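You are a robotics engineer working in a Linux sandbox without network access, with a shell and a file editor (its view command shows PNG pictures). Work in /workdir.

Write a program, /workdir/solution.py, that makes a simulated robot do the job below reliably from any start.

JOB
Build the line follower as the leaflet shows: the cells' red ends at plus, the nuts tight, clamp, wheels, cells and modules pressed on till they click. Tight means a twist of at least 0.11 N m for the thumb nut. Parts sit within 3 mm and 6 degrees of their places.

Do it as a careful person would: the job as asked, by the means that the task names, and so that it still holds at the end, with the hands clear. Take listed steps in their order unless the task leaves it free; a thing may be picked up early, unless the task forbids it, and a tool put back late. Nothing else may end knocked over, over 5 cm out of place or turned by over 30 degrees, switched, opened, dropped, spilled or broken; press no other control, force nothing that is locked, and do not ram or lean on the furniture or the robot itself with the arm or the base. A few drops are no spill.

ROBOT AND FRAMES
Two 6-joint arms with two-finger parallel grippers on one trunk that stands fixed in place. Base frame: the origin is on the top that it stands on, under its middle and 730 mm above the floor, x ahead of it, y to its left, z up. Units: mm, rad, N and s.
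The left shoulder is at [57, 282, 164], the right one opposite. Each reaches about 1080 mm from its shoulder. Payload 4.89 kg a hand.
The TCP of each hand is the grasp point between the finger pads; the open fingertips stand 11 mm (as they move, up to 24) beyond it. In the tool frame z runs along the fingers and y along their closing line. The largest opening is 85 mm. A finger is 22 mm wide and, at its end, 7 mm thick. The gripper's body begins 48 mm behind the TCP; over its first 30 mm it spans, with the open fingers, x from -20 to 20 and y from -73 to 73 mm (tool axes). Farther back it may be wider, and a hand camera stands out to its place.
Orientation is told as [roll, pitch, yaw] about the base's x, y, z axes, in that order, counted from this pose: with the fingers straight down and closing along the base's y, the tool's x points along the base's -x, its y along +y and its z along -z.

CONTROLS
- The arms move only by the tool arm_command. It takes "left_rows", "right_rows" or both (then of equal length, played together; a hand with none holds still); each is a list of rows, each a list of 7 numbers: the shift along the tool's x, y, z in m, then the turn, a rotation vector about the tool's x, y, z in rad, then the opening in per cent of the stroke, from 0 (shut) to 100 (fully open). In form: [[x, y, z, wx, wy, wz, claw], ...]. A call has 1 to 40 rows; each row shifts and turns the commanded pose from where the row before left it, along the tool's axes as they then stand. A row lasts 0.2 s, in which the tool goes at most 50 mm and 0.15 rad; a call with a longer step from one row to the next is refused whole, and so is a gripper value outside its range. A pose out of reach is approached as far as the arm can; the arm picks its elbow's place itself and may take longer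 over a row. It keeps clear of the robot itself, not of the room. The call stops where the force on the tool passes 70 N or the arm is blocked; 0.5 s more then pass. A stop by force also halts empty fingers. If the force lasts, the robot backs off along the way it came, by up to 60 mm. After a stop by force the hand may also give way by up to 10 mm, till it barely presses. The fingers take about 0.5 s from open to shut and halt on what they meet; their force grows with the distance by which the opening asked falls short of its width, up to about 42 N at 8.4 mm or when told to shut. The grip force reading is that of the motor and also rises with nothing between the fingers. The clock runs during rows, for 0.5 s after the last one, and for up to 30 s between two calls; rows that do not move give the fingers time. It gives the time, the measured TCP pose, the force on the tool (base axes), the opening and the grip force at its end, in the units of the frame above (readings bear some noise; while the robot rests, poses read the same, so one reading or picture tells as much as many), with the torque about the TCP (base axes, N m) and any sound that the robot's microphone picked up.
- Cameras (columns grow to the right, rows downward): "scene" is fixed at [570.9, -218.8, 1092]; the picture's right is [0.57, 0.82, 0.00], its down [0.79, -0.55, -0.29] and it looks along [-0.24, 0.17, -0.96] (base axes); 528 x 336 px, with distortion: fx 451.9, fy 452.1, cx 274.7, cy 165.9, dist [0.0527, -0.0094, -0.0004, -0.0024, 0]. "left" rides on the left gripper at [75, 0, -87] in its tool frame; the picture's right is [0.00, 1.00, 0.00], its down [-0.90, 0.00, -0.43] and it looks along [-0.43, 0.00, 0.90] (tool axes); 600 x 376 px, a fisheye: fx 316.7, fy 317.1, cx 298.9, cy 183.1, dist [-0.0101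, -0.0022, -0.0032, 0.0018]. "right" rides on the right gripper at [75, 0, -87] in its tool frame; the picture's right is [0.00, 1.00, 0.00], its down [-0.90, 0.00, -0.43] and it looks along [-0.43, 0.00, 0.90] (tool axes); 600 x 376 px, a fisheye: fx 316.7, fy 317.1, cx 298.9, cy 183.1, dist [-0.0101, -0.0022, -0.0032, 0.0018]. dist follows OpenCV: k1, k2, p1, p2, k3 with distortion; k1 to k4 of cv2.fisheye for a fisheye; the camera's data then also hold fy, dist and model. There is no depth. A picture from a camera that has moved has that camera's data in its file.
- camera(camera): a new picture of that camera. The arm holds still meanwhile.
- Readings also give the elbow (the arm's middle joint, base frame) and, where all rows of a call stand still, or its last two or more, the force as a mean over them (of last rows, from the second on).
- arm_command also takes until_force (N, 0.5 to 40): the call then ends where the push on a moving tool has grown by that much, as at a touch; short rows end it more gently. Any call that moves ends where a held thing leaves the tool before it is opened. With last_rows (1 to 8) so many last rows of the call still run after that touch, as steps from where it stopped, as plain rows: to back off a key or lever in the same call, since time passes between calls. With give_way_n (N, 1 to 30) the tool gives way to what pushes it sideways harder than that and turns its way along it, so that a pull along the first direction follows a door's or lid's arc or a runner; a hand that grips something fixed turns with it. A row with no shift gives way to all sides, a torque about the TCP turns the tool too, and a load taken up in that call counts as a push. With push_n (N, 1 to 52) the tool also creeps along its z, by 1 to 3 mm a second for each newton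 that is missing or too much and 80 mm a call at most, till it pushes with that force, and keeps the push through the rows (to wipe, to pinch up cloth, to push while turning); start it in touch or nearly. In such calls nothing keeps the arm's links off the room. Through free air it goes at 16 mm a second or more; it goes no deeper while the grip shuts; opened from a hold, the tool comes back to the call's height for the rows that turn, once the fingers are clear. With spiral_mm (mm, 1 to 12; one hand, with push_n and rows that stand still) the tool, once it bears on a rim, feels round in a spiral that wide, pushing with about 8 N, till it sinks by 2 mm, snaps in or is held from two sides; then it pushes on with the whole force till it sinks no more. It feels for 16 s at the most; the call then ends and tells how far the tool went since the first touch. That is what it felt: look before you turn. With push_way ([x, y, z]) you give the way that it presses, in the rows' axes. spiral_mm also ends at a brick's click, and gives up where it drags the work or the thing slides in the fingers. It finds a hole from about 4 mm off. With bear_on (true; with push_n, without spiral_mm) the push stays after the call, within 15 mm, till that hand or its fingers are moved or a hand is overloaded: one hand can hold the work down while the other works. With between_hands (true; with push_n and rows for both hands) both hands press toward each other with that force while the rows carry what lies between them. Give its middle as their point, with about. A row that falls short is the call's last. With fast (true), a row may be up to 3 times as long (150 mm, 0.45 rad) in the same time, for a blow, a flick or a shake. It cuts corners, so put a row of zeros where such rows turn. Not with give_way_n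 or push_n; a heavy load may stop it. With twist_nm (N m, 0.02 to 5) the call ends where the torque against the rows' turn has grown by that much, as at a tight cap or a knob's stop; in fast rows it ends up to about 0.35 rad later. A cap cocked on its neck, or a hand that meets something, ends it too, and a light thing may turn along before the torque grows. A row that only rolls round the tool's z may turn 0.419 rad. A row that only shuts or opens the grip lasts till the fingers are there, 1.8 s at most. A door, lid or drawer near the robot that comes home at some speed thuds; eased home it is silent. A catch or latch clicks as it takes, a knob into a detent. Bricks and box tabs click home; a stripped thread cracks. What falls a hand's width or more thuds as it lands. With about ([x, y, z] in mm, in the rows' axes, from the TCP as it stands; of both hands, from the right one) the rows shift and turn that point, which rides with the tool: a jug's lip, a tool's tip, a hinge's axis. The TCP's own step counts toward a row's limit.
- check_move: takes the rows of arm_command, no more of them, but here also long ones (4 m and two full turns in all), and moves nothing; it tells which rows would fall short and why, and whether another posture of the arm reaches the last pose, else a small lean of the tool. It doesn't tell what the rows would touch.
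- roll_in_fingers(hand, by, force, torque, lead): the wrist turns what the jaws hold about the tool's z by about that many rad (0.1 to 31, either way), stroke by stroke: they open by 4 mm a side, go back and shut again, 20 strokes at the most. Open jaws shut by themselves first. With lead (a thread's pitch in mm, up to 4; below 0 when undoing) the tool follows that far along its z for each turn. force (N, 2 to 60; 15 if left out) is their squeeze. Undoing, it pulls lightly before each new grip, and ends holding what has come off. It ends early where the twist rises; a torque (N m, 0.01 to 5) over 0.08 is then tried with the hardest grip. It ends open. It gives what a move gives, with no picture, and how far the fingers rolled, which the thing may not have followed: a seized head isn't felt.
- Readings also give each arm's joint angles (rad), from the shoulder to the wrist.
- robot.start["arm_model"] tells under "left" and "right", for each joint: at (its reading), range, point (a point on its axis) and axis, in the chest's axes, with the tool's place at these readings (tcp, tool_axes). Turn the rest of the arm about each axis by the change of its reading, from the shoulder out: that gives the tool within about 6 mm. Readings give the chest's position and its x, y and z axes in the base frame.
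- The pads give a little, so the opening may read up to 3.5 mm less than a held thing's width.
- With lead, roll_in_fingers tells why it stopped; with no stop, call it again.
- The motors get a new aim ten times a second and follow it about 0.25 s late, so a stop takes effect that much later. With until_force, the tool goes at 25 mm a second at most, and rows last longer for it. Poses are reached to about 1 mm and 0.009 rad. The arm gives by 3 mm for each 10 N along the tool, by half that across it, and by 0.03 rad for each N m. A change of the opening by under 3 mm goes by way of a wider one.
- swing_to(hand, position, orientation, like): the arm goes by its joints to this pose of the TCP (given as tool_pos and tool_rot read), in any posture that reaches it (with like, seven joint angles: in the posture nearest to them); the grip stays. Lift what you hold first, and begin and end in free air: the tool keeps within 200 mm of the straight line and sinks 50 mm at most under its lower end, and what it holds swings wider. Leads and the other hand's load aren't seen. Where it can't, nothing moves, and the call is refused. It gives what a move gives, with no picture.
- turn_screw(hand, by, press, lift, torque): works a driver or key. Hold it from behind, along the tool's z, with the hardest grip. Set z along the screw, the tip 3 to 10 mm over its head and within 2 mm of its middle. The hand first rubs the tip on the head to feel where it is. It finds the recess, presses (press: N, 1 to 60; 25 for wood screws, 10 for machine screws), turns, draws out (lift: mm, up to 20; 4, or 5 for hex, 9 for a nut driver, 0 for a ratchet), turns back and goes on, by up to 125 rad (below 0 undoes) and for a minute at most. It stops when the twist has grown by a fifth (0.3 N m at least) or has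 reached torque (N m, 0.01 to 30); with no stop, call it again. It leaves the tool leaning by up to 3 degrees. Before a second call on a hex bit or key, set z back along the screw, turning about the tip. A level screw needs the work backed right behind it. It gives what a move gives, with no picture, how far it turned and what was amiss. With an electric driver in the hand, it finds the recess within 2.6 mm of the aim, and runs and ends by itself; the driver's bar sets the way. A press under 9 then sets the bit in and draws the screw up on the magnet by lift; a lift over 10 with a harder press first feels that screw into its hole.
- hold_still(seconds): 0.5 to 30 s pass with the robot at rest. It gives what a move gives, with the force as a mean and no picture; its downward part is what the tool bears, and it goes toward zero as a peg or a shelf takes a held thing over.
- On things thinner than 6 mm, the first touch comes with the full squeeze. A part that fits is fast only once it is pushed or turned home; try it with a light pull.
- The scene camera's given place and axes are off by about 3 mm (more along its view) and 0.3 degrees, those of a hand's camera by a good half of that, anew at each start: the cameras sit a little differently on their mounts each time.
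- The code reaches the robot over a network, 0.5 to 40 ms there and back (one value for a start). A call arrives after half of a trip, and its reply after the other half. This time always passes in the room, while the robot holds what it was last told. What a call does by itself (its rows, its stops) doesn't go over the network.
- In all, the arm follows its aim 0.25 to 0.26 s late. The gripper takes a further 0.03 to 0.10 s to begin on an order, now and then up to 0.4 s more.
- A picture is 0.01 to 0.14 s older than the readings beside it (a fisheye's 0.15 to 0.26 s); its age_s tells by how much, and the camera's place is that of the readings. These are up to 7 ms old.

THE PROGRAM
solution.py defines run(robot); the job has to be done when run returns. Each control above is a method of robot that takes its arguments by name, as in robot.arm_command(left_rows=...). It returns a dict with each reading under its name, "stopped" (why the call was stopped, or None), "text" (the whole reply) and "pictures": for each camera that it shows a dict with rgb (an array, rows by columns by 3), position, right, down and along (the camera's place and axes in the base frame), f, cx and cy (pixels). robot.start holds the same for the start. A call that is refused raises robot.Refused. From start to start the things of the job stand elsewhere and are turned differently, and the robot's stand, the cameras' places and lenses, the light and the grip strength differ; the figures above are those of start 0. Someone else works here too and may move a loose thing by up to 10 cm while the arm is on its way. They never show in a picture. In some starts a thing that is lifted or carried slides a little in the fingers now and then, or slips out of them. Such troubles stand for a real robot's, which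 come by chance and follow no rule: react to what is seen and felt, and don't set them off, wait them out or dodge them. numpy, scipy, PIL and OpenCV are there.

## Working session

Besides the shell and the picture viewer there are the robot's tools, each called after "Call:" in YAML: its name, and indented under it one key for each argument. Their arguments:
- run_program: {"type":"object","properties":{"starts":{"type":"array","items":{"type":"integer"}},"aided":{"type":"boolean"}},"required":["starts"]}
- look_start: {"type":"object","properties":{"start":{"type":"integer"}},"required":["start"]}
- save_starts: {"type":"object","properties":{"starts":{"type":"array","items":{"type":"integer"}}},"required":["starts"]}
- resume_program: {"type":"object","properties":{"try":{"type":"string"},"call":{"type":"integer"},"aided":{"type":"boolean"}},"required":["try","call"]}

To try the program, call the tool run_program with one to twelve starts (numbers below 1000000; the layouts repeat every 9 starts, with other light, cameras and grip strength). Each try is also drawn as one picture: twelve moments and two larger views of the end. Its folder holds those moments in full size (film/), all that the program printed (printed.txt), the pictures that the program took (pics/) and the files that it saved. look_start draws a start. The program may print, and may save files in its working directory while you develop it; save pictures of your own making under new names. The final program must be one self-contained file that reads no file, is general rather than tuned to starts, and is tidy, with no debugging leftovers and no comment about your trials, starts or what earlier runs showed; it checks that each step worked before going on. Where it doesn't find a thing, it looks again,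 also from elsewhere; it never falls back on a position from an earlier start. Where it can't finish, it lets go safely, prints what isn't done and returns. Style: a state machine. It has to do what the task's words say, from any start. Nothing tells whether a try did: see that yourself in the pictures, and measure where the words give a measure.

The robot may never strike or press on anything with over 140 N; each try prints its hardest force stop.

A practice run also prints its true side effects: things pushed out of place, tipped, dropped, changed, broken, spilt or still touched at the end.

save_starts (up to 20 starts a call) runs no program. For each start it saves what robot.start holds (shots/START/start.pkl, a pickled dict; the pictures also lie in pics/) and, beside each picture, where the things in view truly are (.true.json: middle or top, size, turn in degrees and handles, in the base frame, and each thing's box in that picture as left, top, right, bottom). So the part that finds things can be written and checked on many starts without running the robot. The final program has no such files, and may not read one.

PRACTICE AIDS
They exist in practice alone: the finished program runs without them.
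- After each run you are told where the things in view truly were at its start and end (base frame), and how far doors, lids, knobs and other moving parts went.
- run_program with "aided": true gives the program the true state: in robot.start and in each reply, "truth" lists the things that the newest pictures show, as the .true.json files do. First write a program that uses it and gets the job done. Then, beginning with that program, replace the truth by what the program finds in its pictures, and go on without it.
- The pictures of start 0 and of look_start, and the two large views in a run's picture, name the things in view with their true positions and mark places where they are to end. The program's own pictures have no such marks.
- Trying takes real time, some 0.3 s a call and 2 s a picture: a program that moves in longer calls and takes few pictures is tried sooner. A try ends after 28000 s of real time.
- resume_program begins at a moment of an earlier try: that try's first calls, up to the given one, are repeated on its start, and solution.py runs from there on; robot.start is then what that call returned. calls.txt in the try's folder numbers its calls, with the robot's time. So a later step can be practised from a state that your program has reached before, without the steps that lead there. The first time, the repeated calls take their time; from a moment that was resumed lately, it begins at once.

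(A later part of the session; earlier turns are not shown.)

Call:
run_program:
  starts: [6,7,8,9]
  aided: true

```text
start 6: the program ran to its end; ended at 1486 s after 829 calls; force stops 0; side effects: none; picture: runs/021_start6/film.png
truly, at the start (base frame, mm): drive motor middle [203.0, -171.0, 20.0], turned 135.0 degrees; drive motor middle [482.0, 108.0, 20.0], turned 135.0 degrees; top deck middle [81.0, -209.0, 17.0], turned 45.0 degrees; deck pillar middle [173.0, -350.0, 27.0], turned 45.0 degrees; deck pillar middle [210.0, -313.0, 27.0], turned 45.0 degrees; deck pillar middle [247.0, -276.0, 27.0], turned 45.0 degrees; deck pillar middle [284.0, -240.0, 27.0], turned 45.0 degrees; motor clamp middle [468.0, 281.0, 14.0], turned 45.0 degrees; drive wheel middle [125.0, -100.0, 37.0], turned 135.0 degrees; drive wheel middle [411.0, 186.0, 37.0], turned 135.0 degrees; robot cell middle [508.0, 242.0, 18.0], turned 45.0 degrees; robot cell middle [547.0, 203.0, 18.0], turned -135.0 degrees; line sensor middle [336.0, -187.0, 15.0], turned 45.0 degrees; thumb nut middle [562.0, 18.0, 16.0], turned 45.0 degrees; thumb nut middle [599.0, 54.0, 16.0], turned 45.0 degrees; thumb nut middle [636.0, 91.0, 16.0], turned 45.0 degrees
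truly, at the end (base frame, mm): drive motor middle [279.0, -25.0, 39.0], turned 136.0 degrees; drive motor middle [334.0, 32.0, 39.0], turned 136.0 degrees; top deck middle [328.0, -18.0, 71.0], turned 46.0 degrees; deck pillar middle [405.0, -45.0, 46.0], turned 67.0 degrees; deck pillar middle [358.0, -94.0, 46.0], turned 23.0 degrees; deck pillar middle [299.0, 58.0, 46.0], turned -157.0 degrees; motor clamp middle [307.0, 3.0, 56.0], turned 46.0 degrees; drive wheel middle [253.0, -23.0, 39.0], turned 136.0 degrees; drive wheel middle [332.0, 58.0, 39.0], turned 136.0 degrees; robot cell middle [344.0, -33.0, 39.0], turned 45.0 degrees; robot cell middle [366.0, -55.0, 39.0], turned 46.0 degrees; line sensor middle [398.0, -86.0, 34.0], turned 46.0 degrees; thumb nut middle [252.0, 10.0, 75.0], turned 37.0 degrees; thumb nut middle [358.0, -94.0, 75.0], turned 13.0 degrees; thumb nut middle [299.0, 58.0, 75.0], turned 43.0 degrees; thumb nut middle [405.0, -45.0, 75.0], turned 14.0 degrees
insert: the pillar does not go into its place
tighten: the nut did not come tight
The line follower is built.

start 7: the program ran to its end; ended at 1270 s after 735 calls; force stops 0; side effects: none; picture: runs/021_start7/film.png
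truly, at the start (base frame, mm): drive motor middle [203.0, -171.0, 20.0], turned 135.0 degrees; drive motor middle [482.0, 108.0, 20.0], turned 135.0 degrees; top deck middle [81.0, -209.0, 17.0], turned 45.0 degrees; deck pillar middle [173.0, -350.0, 27.0], turned 45.0 degrees; deck pillar middle [210.0, -313.0, 27.0], turned 45.0 degrees; deck pillar middle [247.0, -276.0, 27.0], turned 45.0 degrees; deck pillar middle [284.0, -240.0, 27.0], turned 45.0 degrees; motor clamp middle [468.0, 281.0, 14.0], turned 45.0 degrees; drive wheel middle [125.0, -100.0, 37.0], turned 135.0 degrees; drive wheel middle [411.0, 186.0, 37.0], turned 135.0 degrees; robot cell middle [508.0, 242.0, 18.0], turned 45.0 degrees; robot cell middle [547.0, 203.0, 18.0], turned -135.0 degrees; line sensor middle [336.0, -187.0, 15.0], turned 45.0 degrees; thumb nut middle [562.0, 18.0, 16.0], turned 45.0 degrees; thumb nut middle [599.0, 54.0, 16.0], turned 45.0 degrees; thumb nut middle [636.0, 91.0, 16.0], turned 45.0 degrees
truly, at the end (base frame, mm): drive motor middle [278.0, -24.0, 39.0], turned 135.0 degrees; drive motor middle [334.0, 32.0, 39.0], turned 135.0 degrees; top deck middle [328.0, -17.0, 71.0], turned 45.0 degrees; deck pillar middle [404.0, -46.0, 46.0], turned 50.0 degrees; deck pillar middle [356.0, -94.0, 46.0], turned 23.0 degrees; motor clamp middle [307.0, 3.0, 56.0], turned 45.0 degrees; drive wheel middle [253.0, -22.0, 39.0], turned 135.0 degrees; drive wheel middle [332.0, 58.0, 39.0], turned 135.0 degrees; robot cell middle [344.0, -33.0, 39.0], turned 45.0 degrees; robot cell middle [366.0, -55.0, 39.0], turned 45.0 degrees; line sensor middle [397.0, -87.0, 34.0], turned 45.0 degrees; thumb nut middle [252.0, 11.0, 75.0], turned 39.0 degrees; thumb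 nut middle [404.0, -46.0, 75.0], turned 12.0 degrees; thumb nut middle [356.0, -94.0, 75.0], turned 1.0 degrees; thumb nut middle [300.0, 59.0, 75.0], turned 37.0 degrees; robot controller middle [328.0, -17.0, 79.0], turned 45.0 degrees
grasp: the fingers met something at the clamp
grasp: the fingers met something at the clamp
The line follower is built.

start 8: the program ran to its end; ended at 1496 s after 833 calls; force stops 0; side effects: none; picture: runs/021_start8/film.png
truly, at the start (base frame, mm): drive motor middle [203.0, -171.0, 20.0], turned 135.0 degrees; drive motor middle [482.0, 108.0, 20.0], turned 135.0 degrees; top deck middle [81.0, -209.0, 17.0], turned 45.0 degrees; deck pillar middle [173.0, -350.0, 27.0], turned 45.0 degrees; deck pillar middle [210.0, -313.0, 27.0], turned 45.0 degrees; deck pillar middle [247.0, -276.0, 27.0], turned 45.0 degrees; deck pillar middle [284.0, -240.0, 27.0], turned 45.0 degrees; motor clamp middle [468.0, 281.0, 14.0], turned 45.0 degrees; drive wheel middle [125.0, -100.0, 37.0], turned 135.0 degrees; drive wheel middle [411.0, 186.0, 37.0], turned 135.0 degrees; robot cell middle [508.0, 242.0, 18.0], turned 45.0 degrees; robot cell middle [547.0, 203.0, 18.0], turned -135.0 degrees; line sensor middle [336.0, -187.0, 15.0], turned 45.0 degrees; thumb nut middle [562.0, 18.0, 16.0], turned 45.0 degrees; thumb nut middle [599.0, 54.0, 16.0], turned 45.0 degrees; thumb nut middle [636.0, 91.0, 16.0], turned 45.0 degrees
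truly, at the end (base frame, mm): drive motor middle [279.0, -25.0, 39.0], turned 135.0 degrees; drive motor middle [335.0, 31.0, 39.0], turned 135.0 degrees; top deck middle [328.0, -18.0, 71.0], turned 45.0 degrees; deck pillar middle [405.0, -47.0, 46.0], turned 68.0 degrees; deck pillar middle [357.0, -94.0, 46.0], turned 23.0 degrees; motor clamp middle [308.0, 3.0, 56.0], turned 45.0 degrees; drive wheel middle [253.0, -23.0, 39.0], turned 135.0 degrees; drive wheel middle [333.0, 57.0, 39.0], turned 135.0 degrees; robot cell middle [344.0, -34.0, 39.0], turned 45.0 degrees; robot cell middle [366.0, -56.0, 39.0], turned 45.0 degrees; line sensor middle [398.0, -88.0, 34.0], turned 45.0 degrees; thumb nut middle [252.0, 10.0, 75.0], turned 42.0 degrees; thumb nut middle [357.0, -95.0, 75.0], turned 16.0 degrees; thumb nut middle [301.0, 58.0, 75.0], turned 38.0 degrees; thumb nut middle [405.0, -47.0, 75.0], turned 17.0 degrees; robot controller middle [328.0, -18.0, 79.0], turned 45.0 degrees
insert: the pillar does not go into its place
insert: the pillar does not go into its place
insert: the top deck does not go into its place
The line follower is built.

start 9: the program ran to its end; ended at 1151 s after 633 calls; force stops 0; side effects: none; picture: runs/021_start9/film.png
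truly, at the start (base frame, mm): drive motor middle [203.0, -171.0, 20.0], turned 135.0 degrees; drive motor middle [482.0, 108.0, 20.0], turned 135.0 degrees; top deck middle [81.0, -209.0, 17.0], turned 45.0 degrees; deck pillar middle [173.0, -350.0, 27.0], turned 45.0 degrees; deck pillar middle [210.0, -313.0, 27.0], turned 45.0 degrees; deck pillar middle [247.0, -276.0, 27.0], turned 45.0 degrees; deck pillar middle [284.0, -240.0, 27.0], turned 45.0 degrees; motor clamp middle [468.0, 281.0, 14.0], turned 45.0 degrees; drive wheel middle [125.0, -100.0, 37.0], turned 135.0 degrees; drive wheel middle [411.0, 186.0, 37.0], turned 135.0 degrees; robot cell middle [508.0, 242.0, 18.0], turned 45.0 degrees; robot cell middle [547.0, 203.0, 18.0], turned -135.0 degrees; line sensor middle [336.0, -187.0, 15.0], turned 45.0 degrees; thumb nut middle [562.0, 18.0, 16.0], turned 45.0 degrees; thumb nut middle [599.0, 54.0, 16.0], turned 45.0 degrees; thumb nut middle [636.0, 91.0, 16.0], turned 45.0 degrees
truly, at the end (base frame, mm): drive motor middle [279.0, -24.0, 39.0], turned 135.0 degrees; drive motor middle [334.0, 32.0, 39.0], turned 135.0 degrees; top deck middle [328.0, -18.0, 71.0], turned 45.0 degrees; deck pillar middle [404.0, -46.0, 46.0], turned 50.0 degrees; deck pillar middle [356.0, -94.0, 46.0], turned 22.0 degrees; motor clamp middle [307.0, 3.0, 56.0], turned 45.0 degrees; drive wheel middle [253.0, -22.0, 39.0], turned 135.0 degrees; drive wheel middle [332.0, 57.0, 39.0], turned 135.0 degrees; robot cell middle [344.0, -33.0, 39.0], turned 45.0 degrees; robot cell middle [366.0, -55.0, 40.0], turned 46.0 degrees; line sensor middle [398.0, -87.0, 34.0], turned 46.0 degrees; thumb nut middle [356.0, -94.0, 75.0], turned 8.0 degrees; thumb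 nut middle [300.0, 58.0, 75.0], turned 31.0 degrees; thumb nut middle [404.0, -46.0, 75.0], turned 11.0 degrees; thumb nut middle [252.0, 10.0, 75.0], turned 39.0 degrees; robot controller middle [328.0, -18.0, 79.0], turned 45.0 degrees
The line follower is built.
```

```bash
cd /workdir; ls; ls runs | tail -20; wc -l src/*.py; cat dev/lg.py
```

```text
dev
pics
runs
shots
solution.py
src
start0
v
014_start0
015_start0
016_start1
016_start2
017_start1
017_start2
017_start3
017_start4
017_start5
017_start7
017_start8
018_start1
019_start2
019_start3
020_start4
020_start5
021_start6
021_start7
021_start8
021_start9
  170 src/a_geometry.py
   60 src/b_camera.py
  169 src/c_arm.py
  192 src/d_kit.py
  246 src/e_vision.py
  152 src/f_search.py
  220 src/g_plan.py
  362 src/h_job.py
 1571 total
"""compact log: python lg.py RUN [START] -> one line per step, anomalies in full"""
import sys,glob,re
import numpy as np
for d in sorted(glob.glob('/workdir/runs/%03d_start%s'%(int(sys.argv[1]),sys.argv[2] if len(sys.argv)>2 else '*'))):
    L=open(d+'/log.txt').read().split('\n'); print('==',d[-10:]); blocks=[]
    for l in L:
        if l.startswith('choose') and (not blocks or re.sub(' t=.*','',l)!=re.sub(' t=.*','',blocks[-1][0])): blocks.append([l])
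        elif blocks: blocks[-1].append(l)
        elif l.startswith('!!'): print(l)
    out=[]
    for b in blocks:
        name=re.sub('choose | t=.*','',b[0]); txt='\n'.join(b); fl=[]
        for l in b:
            if l.startswith(('!!','Trace','  File')) or 'Error' in l or 'true slide' in l or 'forgot' in l or 'found' in l or ' call ' in l or 'aside' in l or 'DROP' in l or 'lost' in l: fl.append(re.sub(' +',' ',l)[:int(sys.argv[3]) if len(sys.argv)>3 else 90])
            if 'in hand' in l:
                v=np.array(re.search(r'\[(.*?)\]',l).group(1).split(),float)
                if np.abs(v).max()>1.5: fl.append(l.strip())
        n=txt.count(' touch '); h=txt.count(' hover ')
        if fl or n>1 or h>1: out.append('  %s: touches %d hovers %d; '%(name,n,h)+';'.join(fl))
    print('\n'.join(out)); print('  last:',[l for l in L if 'real=' in l][-1])
```

```bash
cd /workdir; cat src/h_job.py
```

```text
# ------------------------------------------------------------------------------------------------
# The job: each state does one thing, checks it, and returns the next state.
# ------------------------------------------------------------------------------------------------

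SEATED = (3, 3, 0.005, 0.002, 0.002, 2)
PROBES = (0, -1.2, 1.2, -2.2)
NUT_TWIST, NUT_LEAD, NUT_STROKE = 0.22, 0.7, 5.4
MOST_SETBACKS = 4


def note(*a):
    pass


class Build:
    def __init__(self, robot):
        self.robot, self.arm = robot, Arm(robot, "right")
        self.mounting = inverse(self.arm.pose) @ View(robot.start["pictures"]["right"]).pose
        self.bench = self.planner = self.plan = self.held = self.imprint = self.goal = None
        self.setbacks = self.misses = 0

    def run(self):
        state = self.make_room
        while state:
            try:
                state = state()
            except (Trouble, self.robot.Refused) as trouble:
                print(f"{state.__name__}: {trouble}")
                self.setbacks += 1
                state = self.recover if self.setbacks <= MOST_SETBACKS else None if state == self.give_up else self.give_up

    # Moving and looking

    def travel(self, goal, opening=None):
        """Goes low over everything to the goal; the fingers change their opening once they are clear."""
        arm = self.arm
        way = self.planner.route(goal, max(arm.width, opening or 0), self.held)
        if opening and abs(opening - arm.opening) > 1 and way[0][2, 3] > arm.aim[2, 3] + 3:
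            arm.move(way.pop(0))
        arrived = arm.move(*way, opening=opening, rest=3)
        self.check_grip()
        if not arrived:
            raise Trouble("the arm did not get there")

    def check_grip(self):
        if self.held and self.arm.width < 0.5 * self.plan.grip.width:
            self.held = None
            raise Trouble(f"the {self.plan.thing.kind.name} slipped out")

    def look(self):
        data = self.arm.call("camera", camera="right")["pictures"]["right"]
        return Sight(data, self.arm.pose, self.arm.width, self.mounting, self.bench.things())

    def look_at(self, target, distance, wish=None):
        wish = upright(yaw_and_lean(self.arm.pose[:3, :3])[0]) if wish is None else wish
        self.travel(self.planner.viewpoint(target, distance, wish), STROKE)
        return self.look()

    def take_stock(self, sight, fallen=False):
        """Forgets the loose parts that are not where they were, and adds those that are new in the picture."""
        bench = self.bench
        for thing in list(bench.loose):
            if sight.sees(sight.project(thing.place), 12):
                before = thing.pose
                refine_at_rest(thing, sight, bench.things(thing), bench.ground, (6, 3, 1.5))
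                rating = rate(thing, sight, bench.things(thing))
                if not rating.good or rating.seen < 0.8:
                    thing.pose = before
                if rating.seen > 0.7 and rating.gain < 0:
                    note("forgot", thing, rating)
                    bench.loose.remove(thing)
        kinds = [kind for kind in KINDS if bench.wanted(kind)]
        for thing in Search(sight, bench.things(), bench.ground).parts(kinds, fallen):
            bench.loose = [known for known in bench.loose if np.linalg.norm((known.place - thing.place)[:2]) > 12] + [thing]
            note("found", thing)

    def measure_chassis(self, sight, others):
        bench = self.bench
        others = [bench.tray, *bench.loose, *others]
        before = bench.chassis.pose
        refine(bench.assembly, [sight], others, SEATED, searches=(5, 2.5, 1.5))
        note("chassis", gap(before, bench.chassis.pose), rate(bench.chassis, sight, others + bench.assembly[1:]))

    # The states

    def make_room(self):
        """Folds the left wrist up, so that the right hand has the whole tray."""
        left = Arm(self.robot, "left")
        start = left.joints
        folded = np.minimum(start + [0, 0, 0, 0.45, 1.3, 0], left.chain.range[:, 1] - 0.08)
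        to_tool = left.aim @ inverse(left.chain.forward(start)[0])
        left.move(*[to_tool @ left.chain.forward(q)[0] for q in np.linspace(start, folded, 11)[1:]])
        return self.find_kit

    def find_kit(self):
        """Finds the chassis in the scene's picture, and then from above which way round it lies."""
        for guess in red_plates(View(self.arm.call("camera", camera="scene")["pictures"]["scene"])):
            self.bench = Bench(guess @ turn(Z, 180 * (apply(inverse(guess), self.arm.aim[:3, 3])[1] > 0)))
            self.planner = Planner(self.arm, self.bench, self.mounting)
            sight = self.look_at(guess[:3, 3], 290)
            rated = []
            for place, heading in itertools.product([guess] + red_plates(sight)[:1], (0, 180)):
                chassis = Thing(CHASSIS, place @ turn(Z, heading))
                refine([chassis], [sight], [], (20, 20, 5, 0.002, 0.002, 10), searches=(12, 8, 5, 3, 1.5))
                rated.append((rate(chassis, sight, [Thing(TRAY, chassis.pose)]), chassis))
            rating, chassis = max(rated, key=lambda pair: pair[0].gain * pair[0].edges)
            if rating.good:
                self.bench.tray.pose = self.bench.chassis.pose = chassis.pose
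                return self.calibrate
        raise Trouble("the kit was not found")

    def calibrate(self):
        """Measures the chassis from all sides, and with it how the camera sits on the hand."""
        bench, sights = self.bench, []
        yaw = yaw_and_lean(self.arm.pose[:3, :3])[0]
        for heading, pitch, distance in ((-90, 22, 170), (-90, -15, 230), (0, -20, 170), (0, 22, 230),
                                         (90, 22, 170), (90, -15, 230)):
            wish = upright(yaw + np.radians(heading)) @ spin(Y * np.radians(pitch))
            sights.append(self.look_at(bench.chassis.place, distance, wish))
        self.mounting = refine([bench.chassis], sights, [bench.tray], (10, 10, 10, 0.002, 0.002, 5),
                               searches=(6, 4, 2.5, 1.5), mounting=self.mounting)
        bench.tray.pose = bench.chassis.pose
        if np.median([rate(bench.chassis, sight, [bench.tray]).edges for sight in sights]) < 0.5:
            raise Trouble("the chassis could not be measured")
        return self.survey

    def survey(self):
        """Looks along the tray until all parts are found; after a setback, for fallen ones too."""
        bench = self.bench
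        along = bench.tray.pose[:3, 0] * np.sign(bench.tray.pose[:3, 0] @ (bench.tray.place - self.arm.chain.point[0]))
        wish = upright(np.arctan2(along[1], along[0]) + 0.5 * (self.setbacks % 3 - 1) * (self.setbacks > 0))
        for distance in np.linspace(370, -270, 7) - 25 * (self.setbacks % 3):
            self.take_stock(self.look_at(bench.tray.place + along * distance + Z * FLOOR, 220, wish), self.setbacks > 0)
            if not bench.missing():
                break
        bench.nests = bench.nests or [Thing(thing.kind, thing.pose) for thing in bench.loose]
        if self.next_seat().kind in bench.missing():
            raise Trouble(f"not every {self.next_seat().kind.name} was found")
        return self.choose

    def next_seat(self):
        return next((seat for seat in SEATS if seat not in self.bench.fitted), None)

    def choose(self):
        """Plans the leaflet's next step."""
        seat = self.next_seat()
        if seat is None:
            return self.finish
        things = [thing for thing in self.bench.loose if thing.kind is seat.kind]
        self.plan = things and self.planner.to_seat(things, seat)
        if not self.plan and seat.kind in self.bench.missing():
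            return self.survey
        self.plan = self.plan or self.planner.aside(things, seat)
        if not self.plan:
            raise Trouble(f"there is no way to take the {seat.name}")
        self.plan.thing.pose, self.misses = self.plan.origin, 0
        self.goal = inverse(self.bench.chassis.pose) @ self.plan.goal
        return self.approach

    def approach(self):
        """Looks at the part from just above it, and from the side if glare hides it."""
        bench, plan, thing = self.bench, self.plan, self.plan.thing
        hover, count = backed(thing.pose @ plan.hold, HOVER), len(bench.loose)
        for aside in (0, 45, -45):
            self.travel(self.planner.above(hover @ shift(y=aside)), STROKE)
            sight = self.look()
            self.take_stock(sight, self.setbacks > 0)
            if thing not in bench.loose or np.linalg.norm(thing.place - plan.origin[:3, 3]) > 6:
                return self.choose
            rating = rate(thing, sight, bench.things(thing))
            note("hover", thing, rating)
            if rating.good:
                return self.grasp if len(bench.loose) <= count else self.choose
        bench.loose.remove(thing)
        raise Trouble(f"the {thing.kind.name} could not be made out")

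    def grasp(self):
        arm, plan, thing = self.arm, self.plan, self.plan.thing
        pick = thing.pose @ plan.hold
        arm.move(backed(pick, HOVER), backed(pick, 30), opening=plan.opening, rest=2)
        for _ in range(2):
            if arm.move(pick, step=5, until_force=6) or np.linalg.norm(arm.force) > 3:
                break
        if np.linalg.norm(gap(arm.pose, pick)[:3]) > 3:
            raise Trouble(f"the fingers met something at the {thing.kind.name}")
        arm.settle(pick, 0.8, 2)
        arm.move(opening=0, rest=2)
        note("shut", arm.width, gap(pick, arm.pose))
        if not -3.5 < arm.width - plan.grip.width < 2.5:
            arm.move(opening=plan.opening)
            raise Trouble(f"the {thing.kind.name} is not between the fingers")
        nominal = inverse(plan.hold)
        self.held = Thing(thing.kind, nudged(nominal, gap(nominal, inverse(arm.pose) @ thing.pose) * [1, 0, 1, 0, 1, 0]))
        self.imprint = Imprint(self.look(), self.held, plan.grip.point)
        self.bench.loose.remove(thing)
        arm.move(moved(arm.aim, 14 * Z), step=10)
        self.check_grip()
        return self.carry

    def way_in(self):
        """The tool's pose with the part at its goal, the way there, and how far ahead of it the part engages."""
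        chassis, seat = self.bench.chassis.pose, self.plan.seat
        way, engage = (chassis[:3, :3] @ seat.way, seat.engage) if seat else (-Z, 2)
        return chassis @ self.goal @ inverse(self.held.pose), way, engage

    def carry(self):
        """Brings the part just short of its place, and measures it and the chassis in one picture."""
        arm, held, plan = self.arm, self.held, self.plan
        home, way, engage = self.way_in()
        short = moved(home, -way * (engage + 8 - SAG * way[2]))
        if np.linalg.norm(np.cross(gap(arm.aim, short)[:3], way)) > 8:
            self.travel(short)
        else:
            arm.move(short, step=10, rest=3)
        sight = self.look()
        self.check_grip()
        expected, (held.pose, agreement) = held.pose, self.imprint.compare(sight)
        note("in hand", gap(expected, held.pose), "%.2f" % agreement)
        self.measure_chassis(sight, [Thing(held.kind, arm.pose @ held.pose)])
        if np.linalg.norm(gap(expected, held.pose) * [1, 1, 1, 30, 30, 30]) > 2:
            part = Thing(held.kind, self.bench.chassis.pose @ self.goal)
            if not self.planner.placing(part, plan.grip, inverse(held.pose), way)[0]:
                if plan.seat:
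                    raise Trouble(f"the {held.kind.name} has slid too far in the fingers")
                askew = pose(part.place, (home @ held.pose)[:3, :3])
                self.goal = inverse(self.bench.chassis.pose) @ grounded(held.kind, askew, lowest(held.kind, part.pose))
        return self.insert

    def insert(self):
        """Feels the part into its place and presses it home."""
        arm, seat = self.arm, self.plan.seat
        home, way, engage = self.way_in()
        push, clicks, downward = seat.push if seat else 0, arm.clicks, way[2] < -0.5
        home = home if downward else moved(home, Z * PROBES[self.misses])

        def left():
            return gap(arm.pose, home)[:3] @ way

        def is_home():
            return arm.clicks > clicks if push else left() < (seat.slack if seat else 20)

        def press(force, **options):
            for _ in range(4):
                before = left()
                rows = 3 + int(max(before - 3, 0) / 2)
                arm.move(rest=rows, push_n=force, push_way=(arm.pose[:3, :3].T @ way).tolist(), **options)
                note("  press", force, *options, left(), gap(home, arm.pose), arm.force, arm.clicks - clicks)
                if arm.clicks > clicks or options or before - left() < 1 or left() < (-5 if push else 1):
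                    break

        ready = moved(home, -way * (engage + 3.5))
        arm.move(ready, rest=2)
        arm.settle(ready)
        arm.move(moved(arm.aim, way * (left() + 0.5)), step=2, until_force=5)
        note("  touch", left(), gap(home, arm.pose), arm.force, arm.clicks - clicks)
        self.check_grip()
        if push or left() > 1 or arm.force[2] < 1:
            press(10 if push else 5)
        if not is_home() and left() > engage - 2.5 and self.misses and downward:
            press(max(push, 8), spiral_mm=3)
        if push and not is_home() and (left() < engage - 4 or self.misses and downward):
            press(push)
        self.check_grip()
        if is_home():
            return self.tighten if seat and seat.kind is NUT else self.release
        arm.move(moved(arm.aim, -way * max(engage + 6 - left(), 3)), step=5, rest=2)
        self.misses += 1
        if self.misses == len(PROBES):
            raise Trouble(f"the {self.held.kind.name} does not go into its place")
        return self.carry

    def centre_on_nut(self, height):
        """Sets the open hand upright over the stud."""
        arm, stud = self.arm, (self.bench.chassis.pose @ self.goal)[:3, 3]
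        centred = pose(np.r_[stud[:2], height], upright(yaw_and_lean(arm.pose[:3, :3])[0]))
        arm.settle(centred, 0.6)

    def tighten(self):
        """Spins the nut most of the way down in long strokes, then rolls it in the fingers till it stands the twist."""
        arm, grip, rolled = self.arm, NUT.grips[0], 0
        height = (arm.pose @ self.held.pose)[2, 3] + fingertip(grip.width) - grip.depth
        self.held = None
        for _ in range(6):
            arm.move(opening=grip.width + 8)
            self.centre_on_nut(height)
            arm.roll(-NUT_STROKE / 2 - arm.joints[5])
            self.centre_on_nut(height)
            arm.move(opening=grip.width - 3)
            height -= NUT_LEAD * NUT_STROKE / (2 * np.pi)
            ok = arm.roll(NUT_STROKE, twist_nm=NUT_TWIST / 2)
            note("  stroke", arm.width, arm.force, arm.reading("torque") * 100, arm.reply["stopped"])
            if not ok:
                break
        arm.move(opening=grip.width + 8)
        arm.roll(-arm.joints[5])
        while rolled < 50:
            self.centre_on_nut(height)
            reply = arm.call("roll_in_fingers", hand="right", by=31, force=15, torque=NUT_TWIST, lead=NUT_LEAD)
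            arm.aim, arm.opening, rolled = arm.pose, arm.width, rolled + max(reply["fingers rolled"], 3)
            note("  rolled", rolled, reply["stopped"])
            height = arm.pose[2, 3]
            if "torque asked for" in (reply["stopped"] or ""):
                return self.release
        raise Trouble("the nut did not come tight")

    def release(self):
        arm, self.held = self.arm, None
        arm.move(opening=max(self.plan.release, arm.opening))
        arm.move(backed(arm.aim, 30), step=15, rest=2)
        return self.inspect

    def inspect(self):
        """Looks whether the part stays where it was put."""
        bench, thing, seat = self.bench, self.plan.thing, self.plan.seat
        thing.pose = bench.chassis.pose @ self.goal
        bench.loose.append(thing)
        self.travel(self.planner.above(backed(self.arm.aim, 30)), STROKE)
        sight = self.look()
        if not seat:
            self.take_stock(sight, True)
            return self.choose
        self.measure_chassis(sight, [])
        thing.pose = goal = bench.chassis.pose @ self.goal
        before = rate(thing, sight, bench.things(thing))
        refine([thing], [sight], bench.things(thing), (3, 3, 0.3, 1, 1, 5))
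        rating, off = rate(thing, sight, bench.things(thing)), gap(goal, thing.pose)
        note("inspect", off, before, rating)
        bench.loose.remove(thing)
        bench.fitted[seat], self.setbacks = Thing(seat.kind, goal), 0
        return self.choose

    def put_back(self):
        """Sets the part down where it came from."""
        plan = self.plan
        plan.seat, plan.release, self.misses = None, plan.opening, 0
        self.goal = inverse(self.bench.chassis.pose) @ plan.origin
        return self.carry

    def recover(self):
        """Gets the hand free and clear, so that the step can be planned anew."""
        arm = self.arm
        if self.held:
            return self.put_back
        arm.move(opening=max(arm.width, 10) + 4)
        arm.move(backed(arm.aim, 30), step=15, rest=2)
        self.take_stock(self.look_at(arm.pose[:3, 3] * [1, 1, 0] + Z * self.bench.ground, 220), True)
        return self.choose

    def give_up(self):
        print("Not done:", ", ".join(seat.name for seat in SEATS if not self.bench or seat not in self.bench.fitted))
        return None

    def finish(self):
        self.look_at(self.bench.chassis.place, 290)
        print("The line follower is built.")
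        return None


def run(robot):
    Build(robot).run()
```

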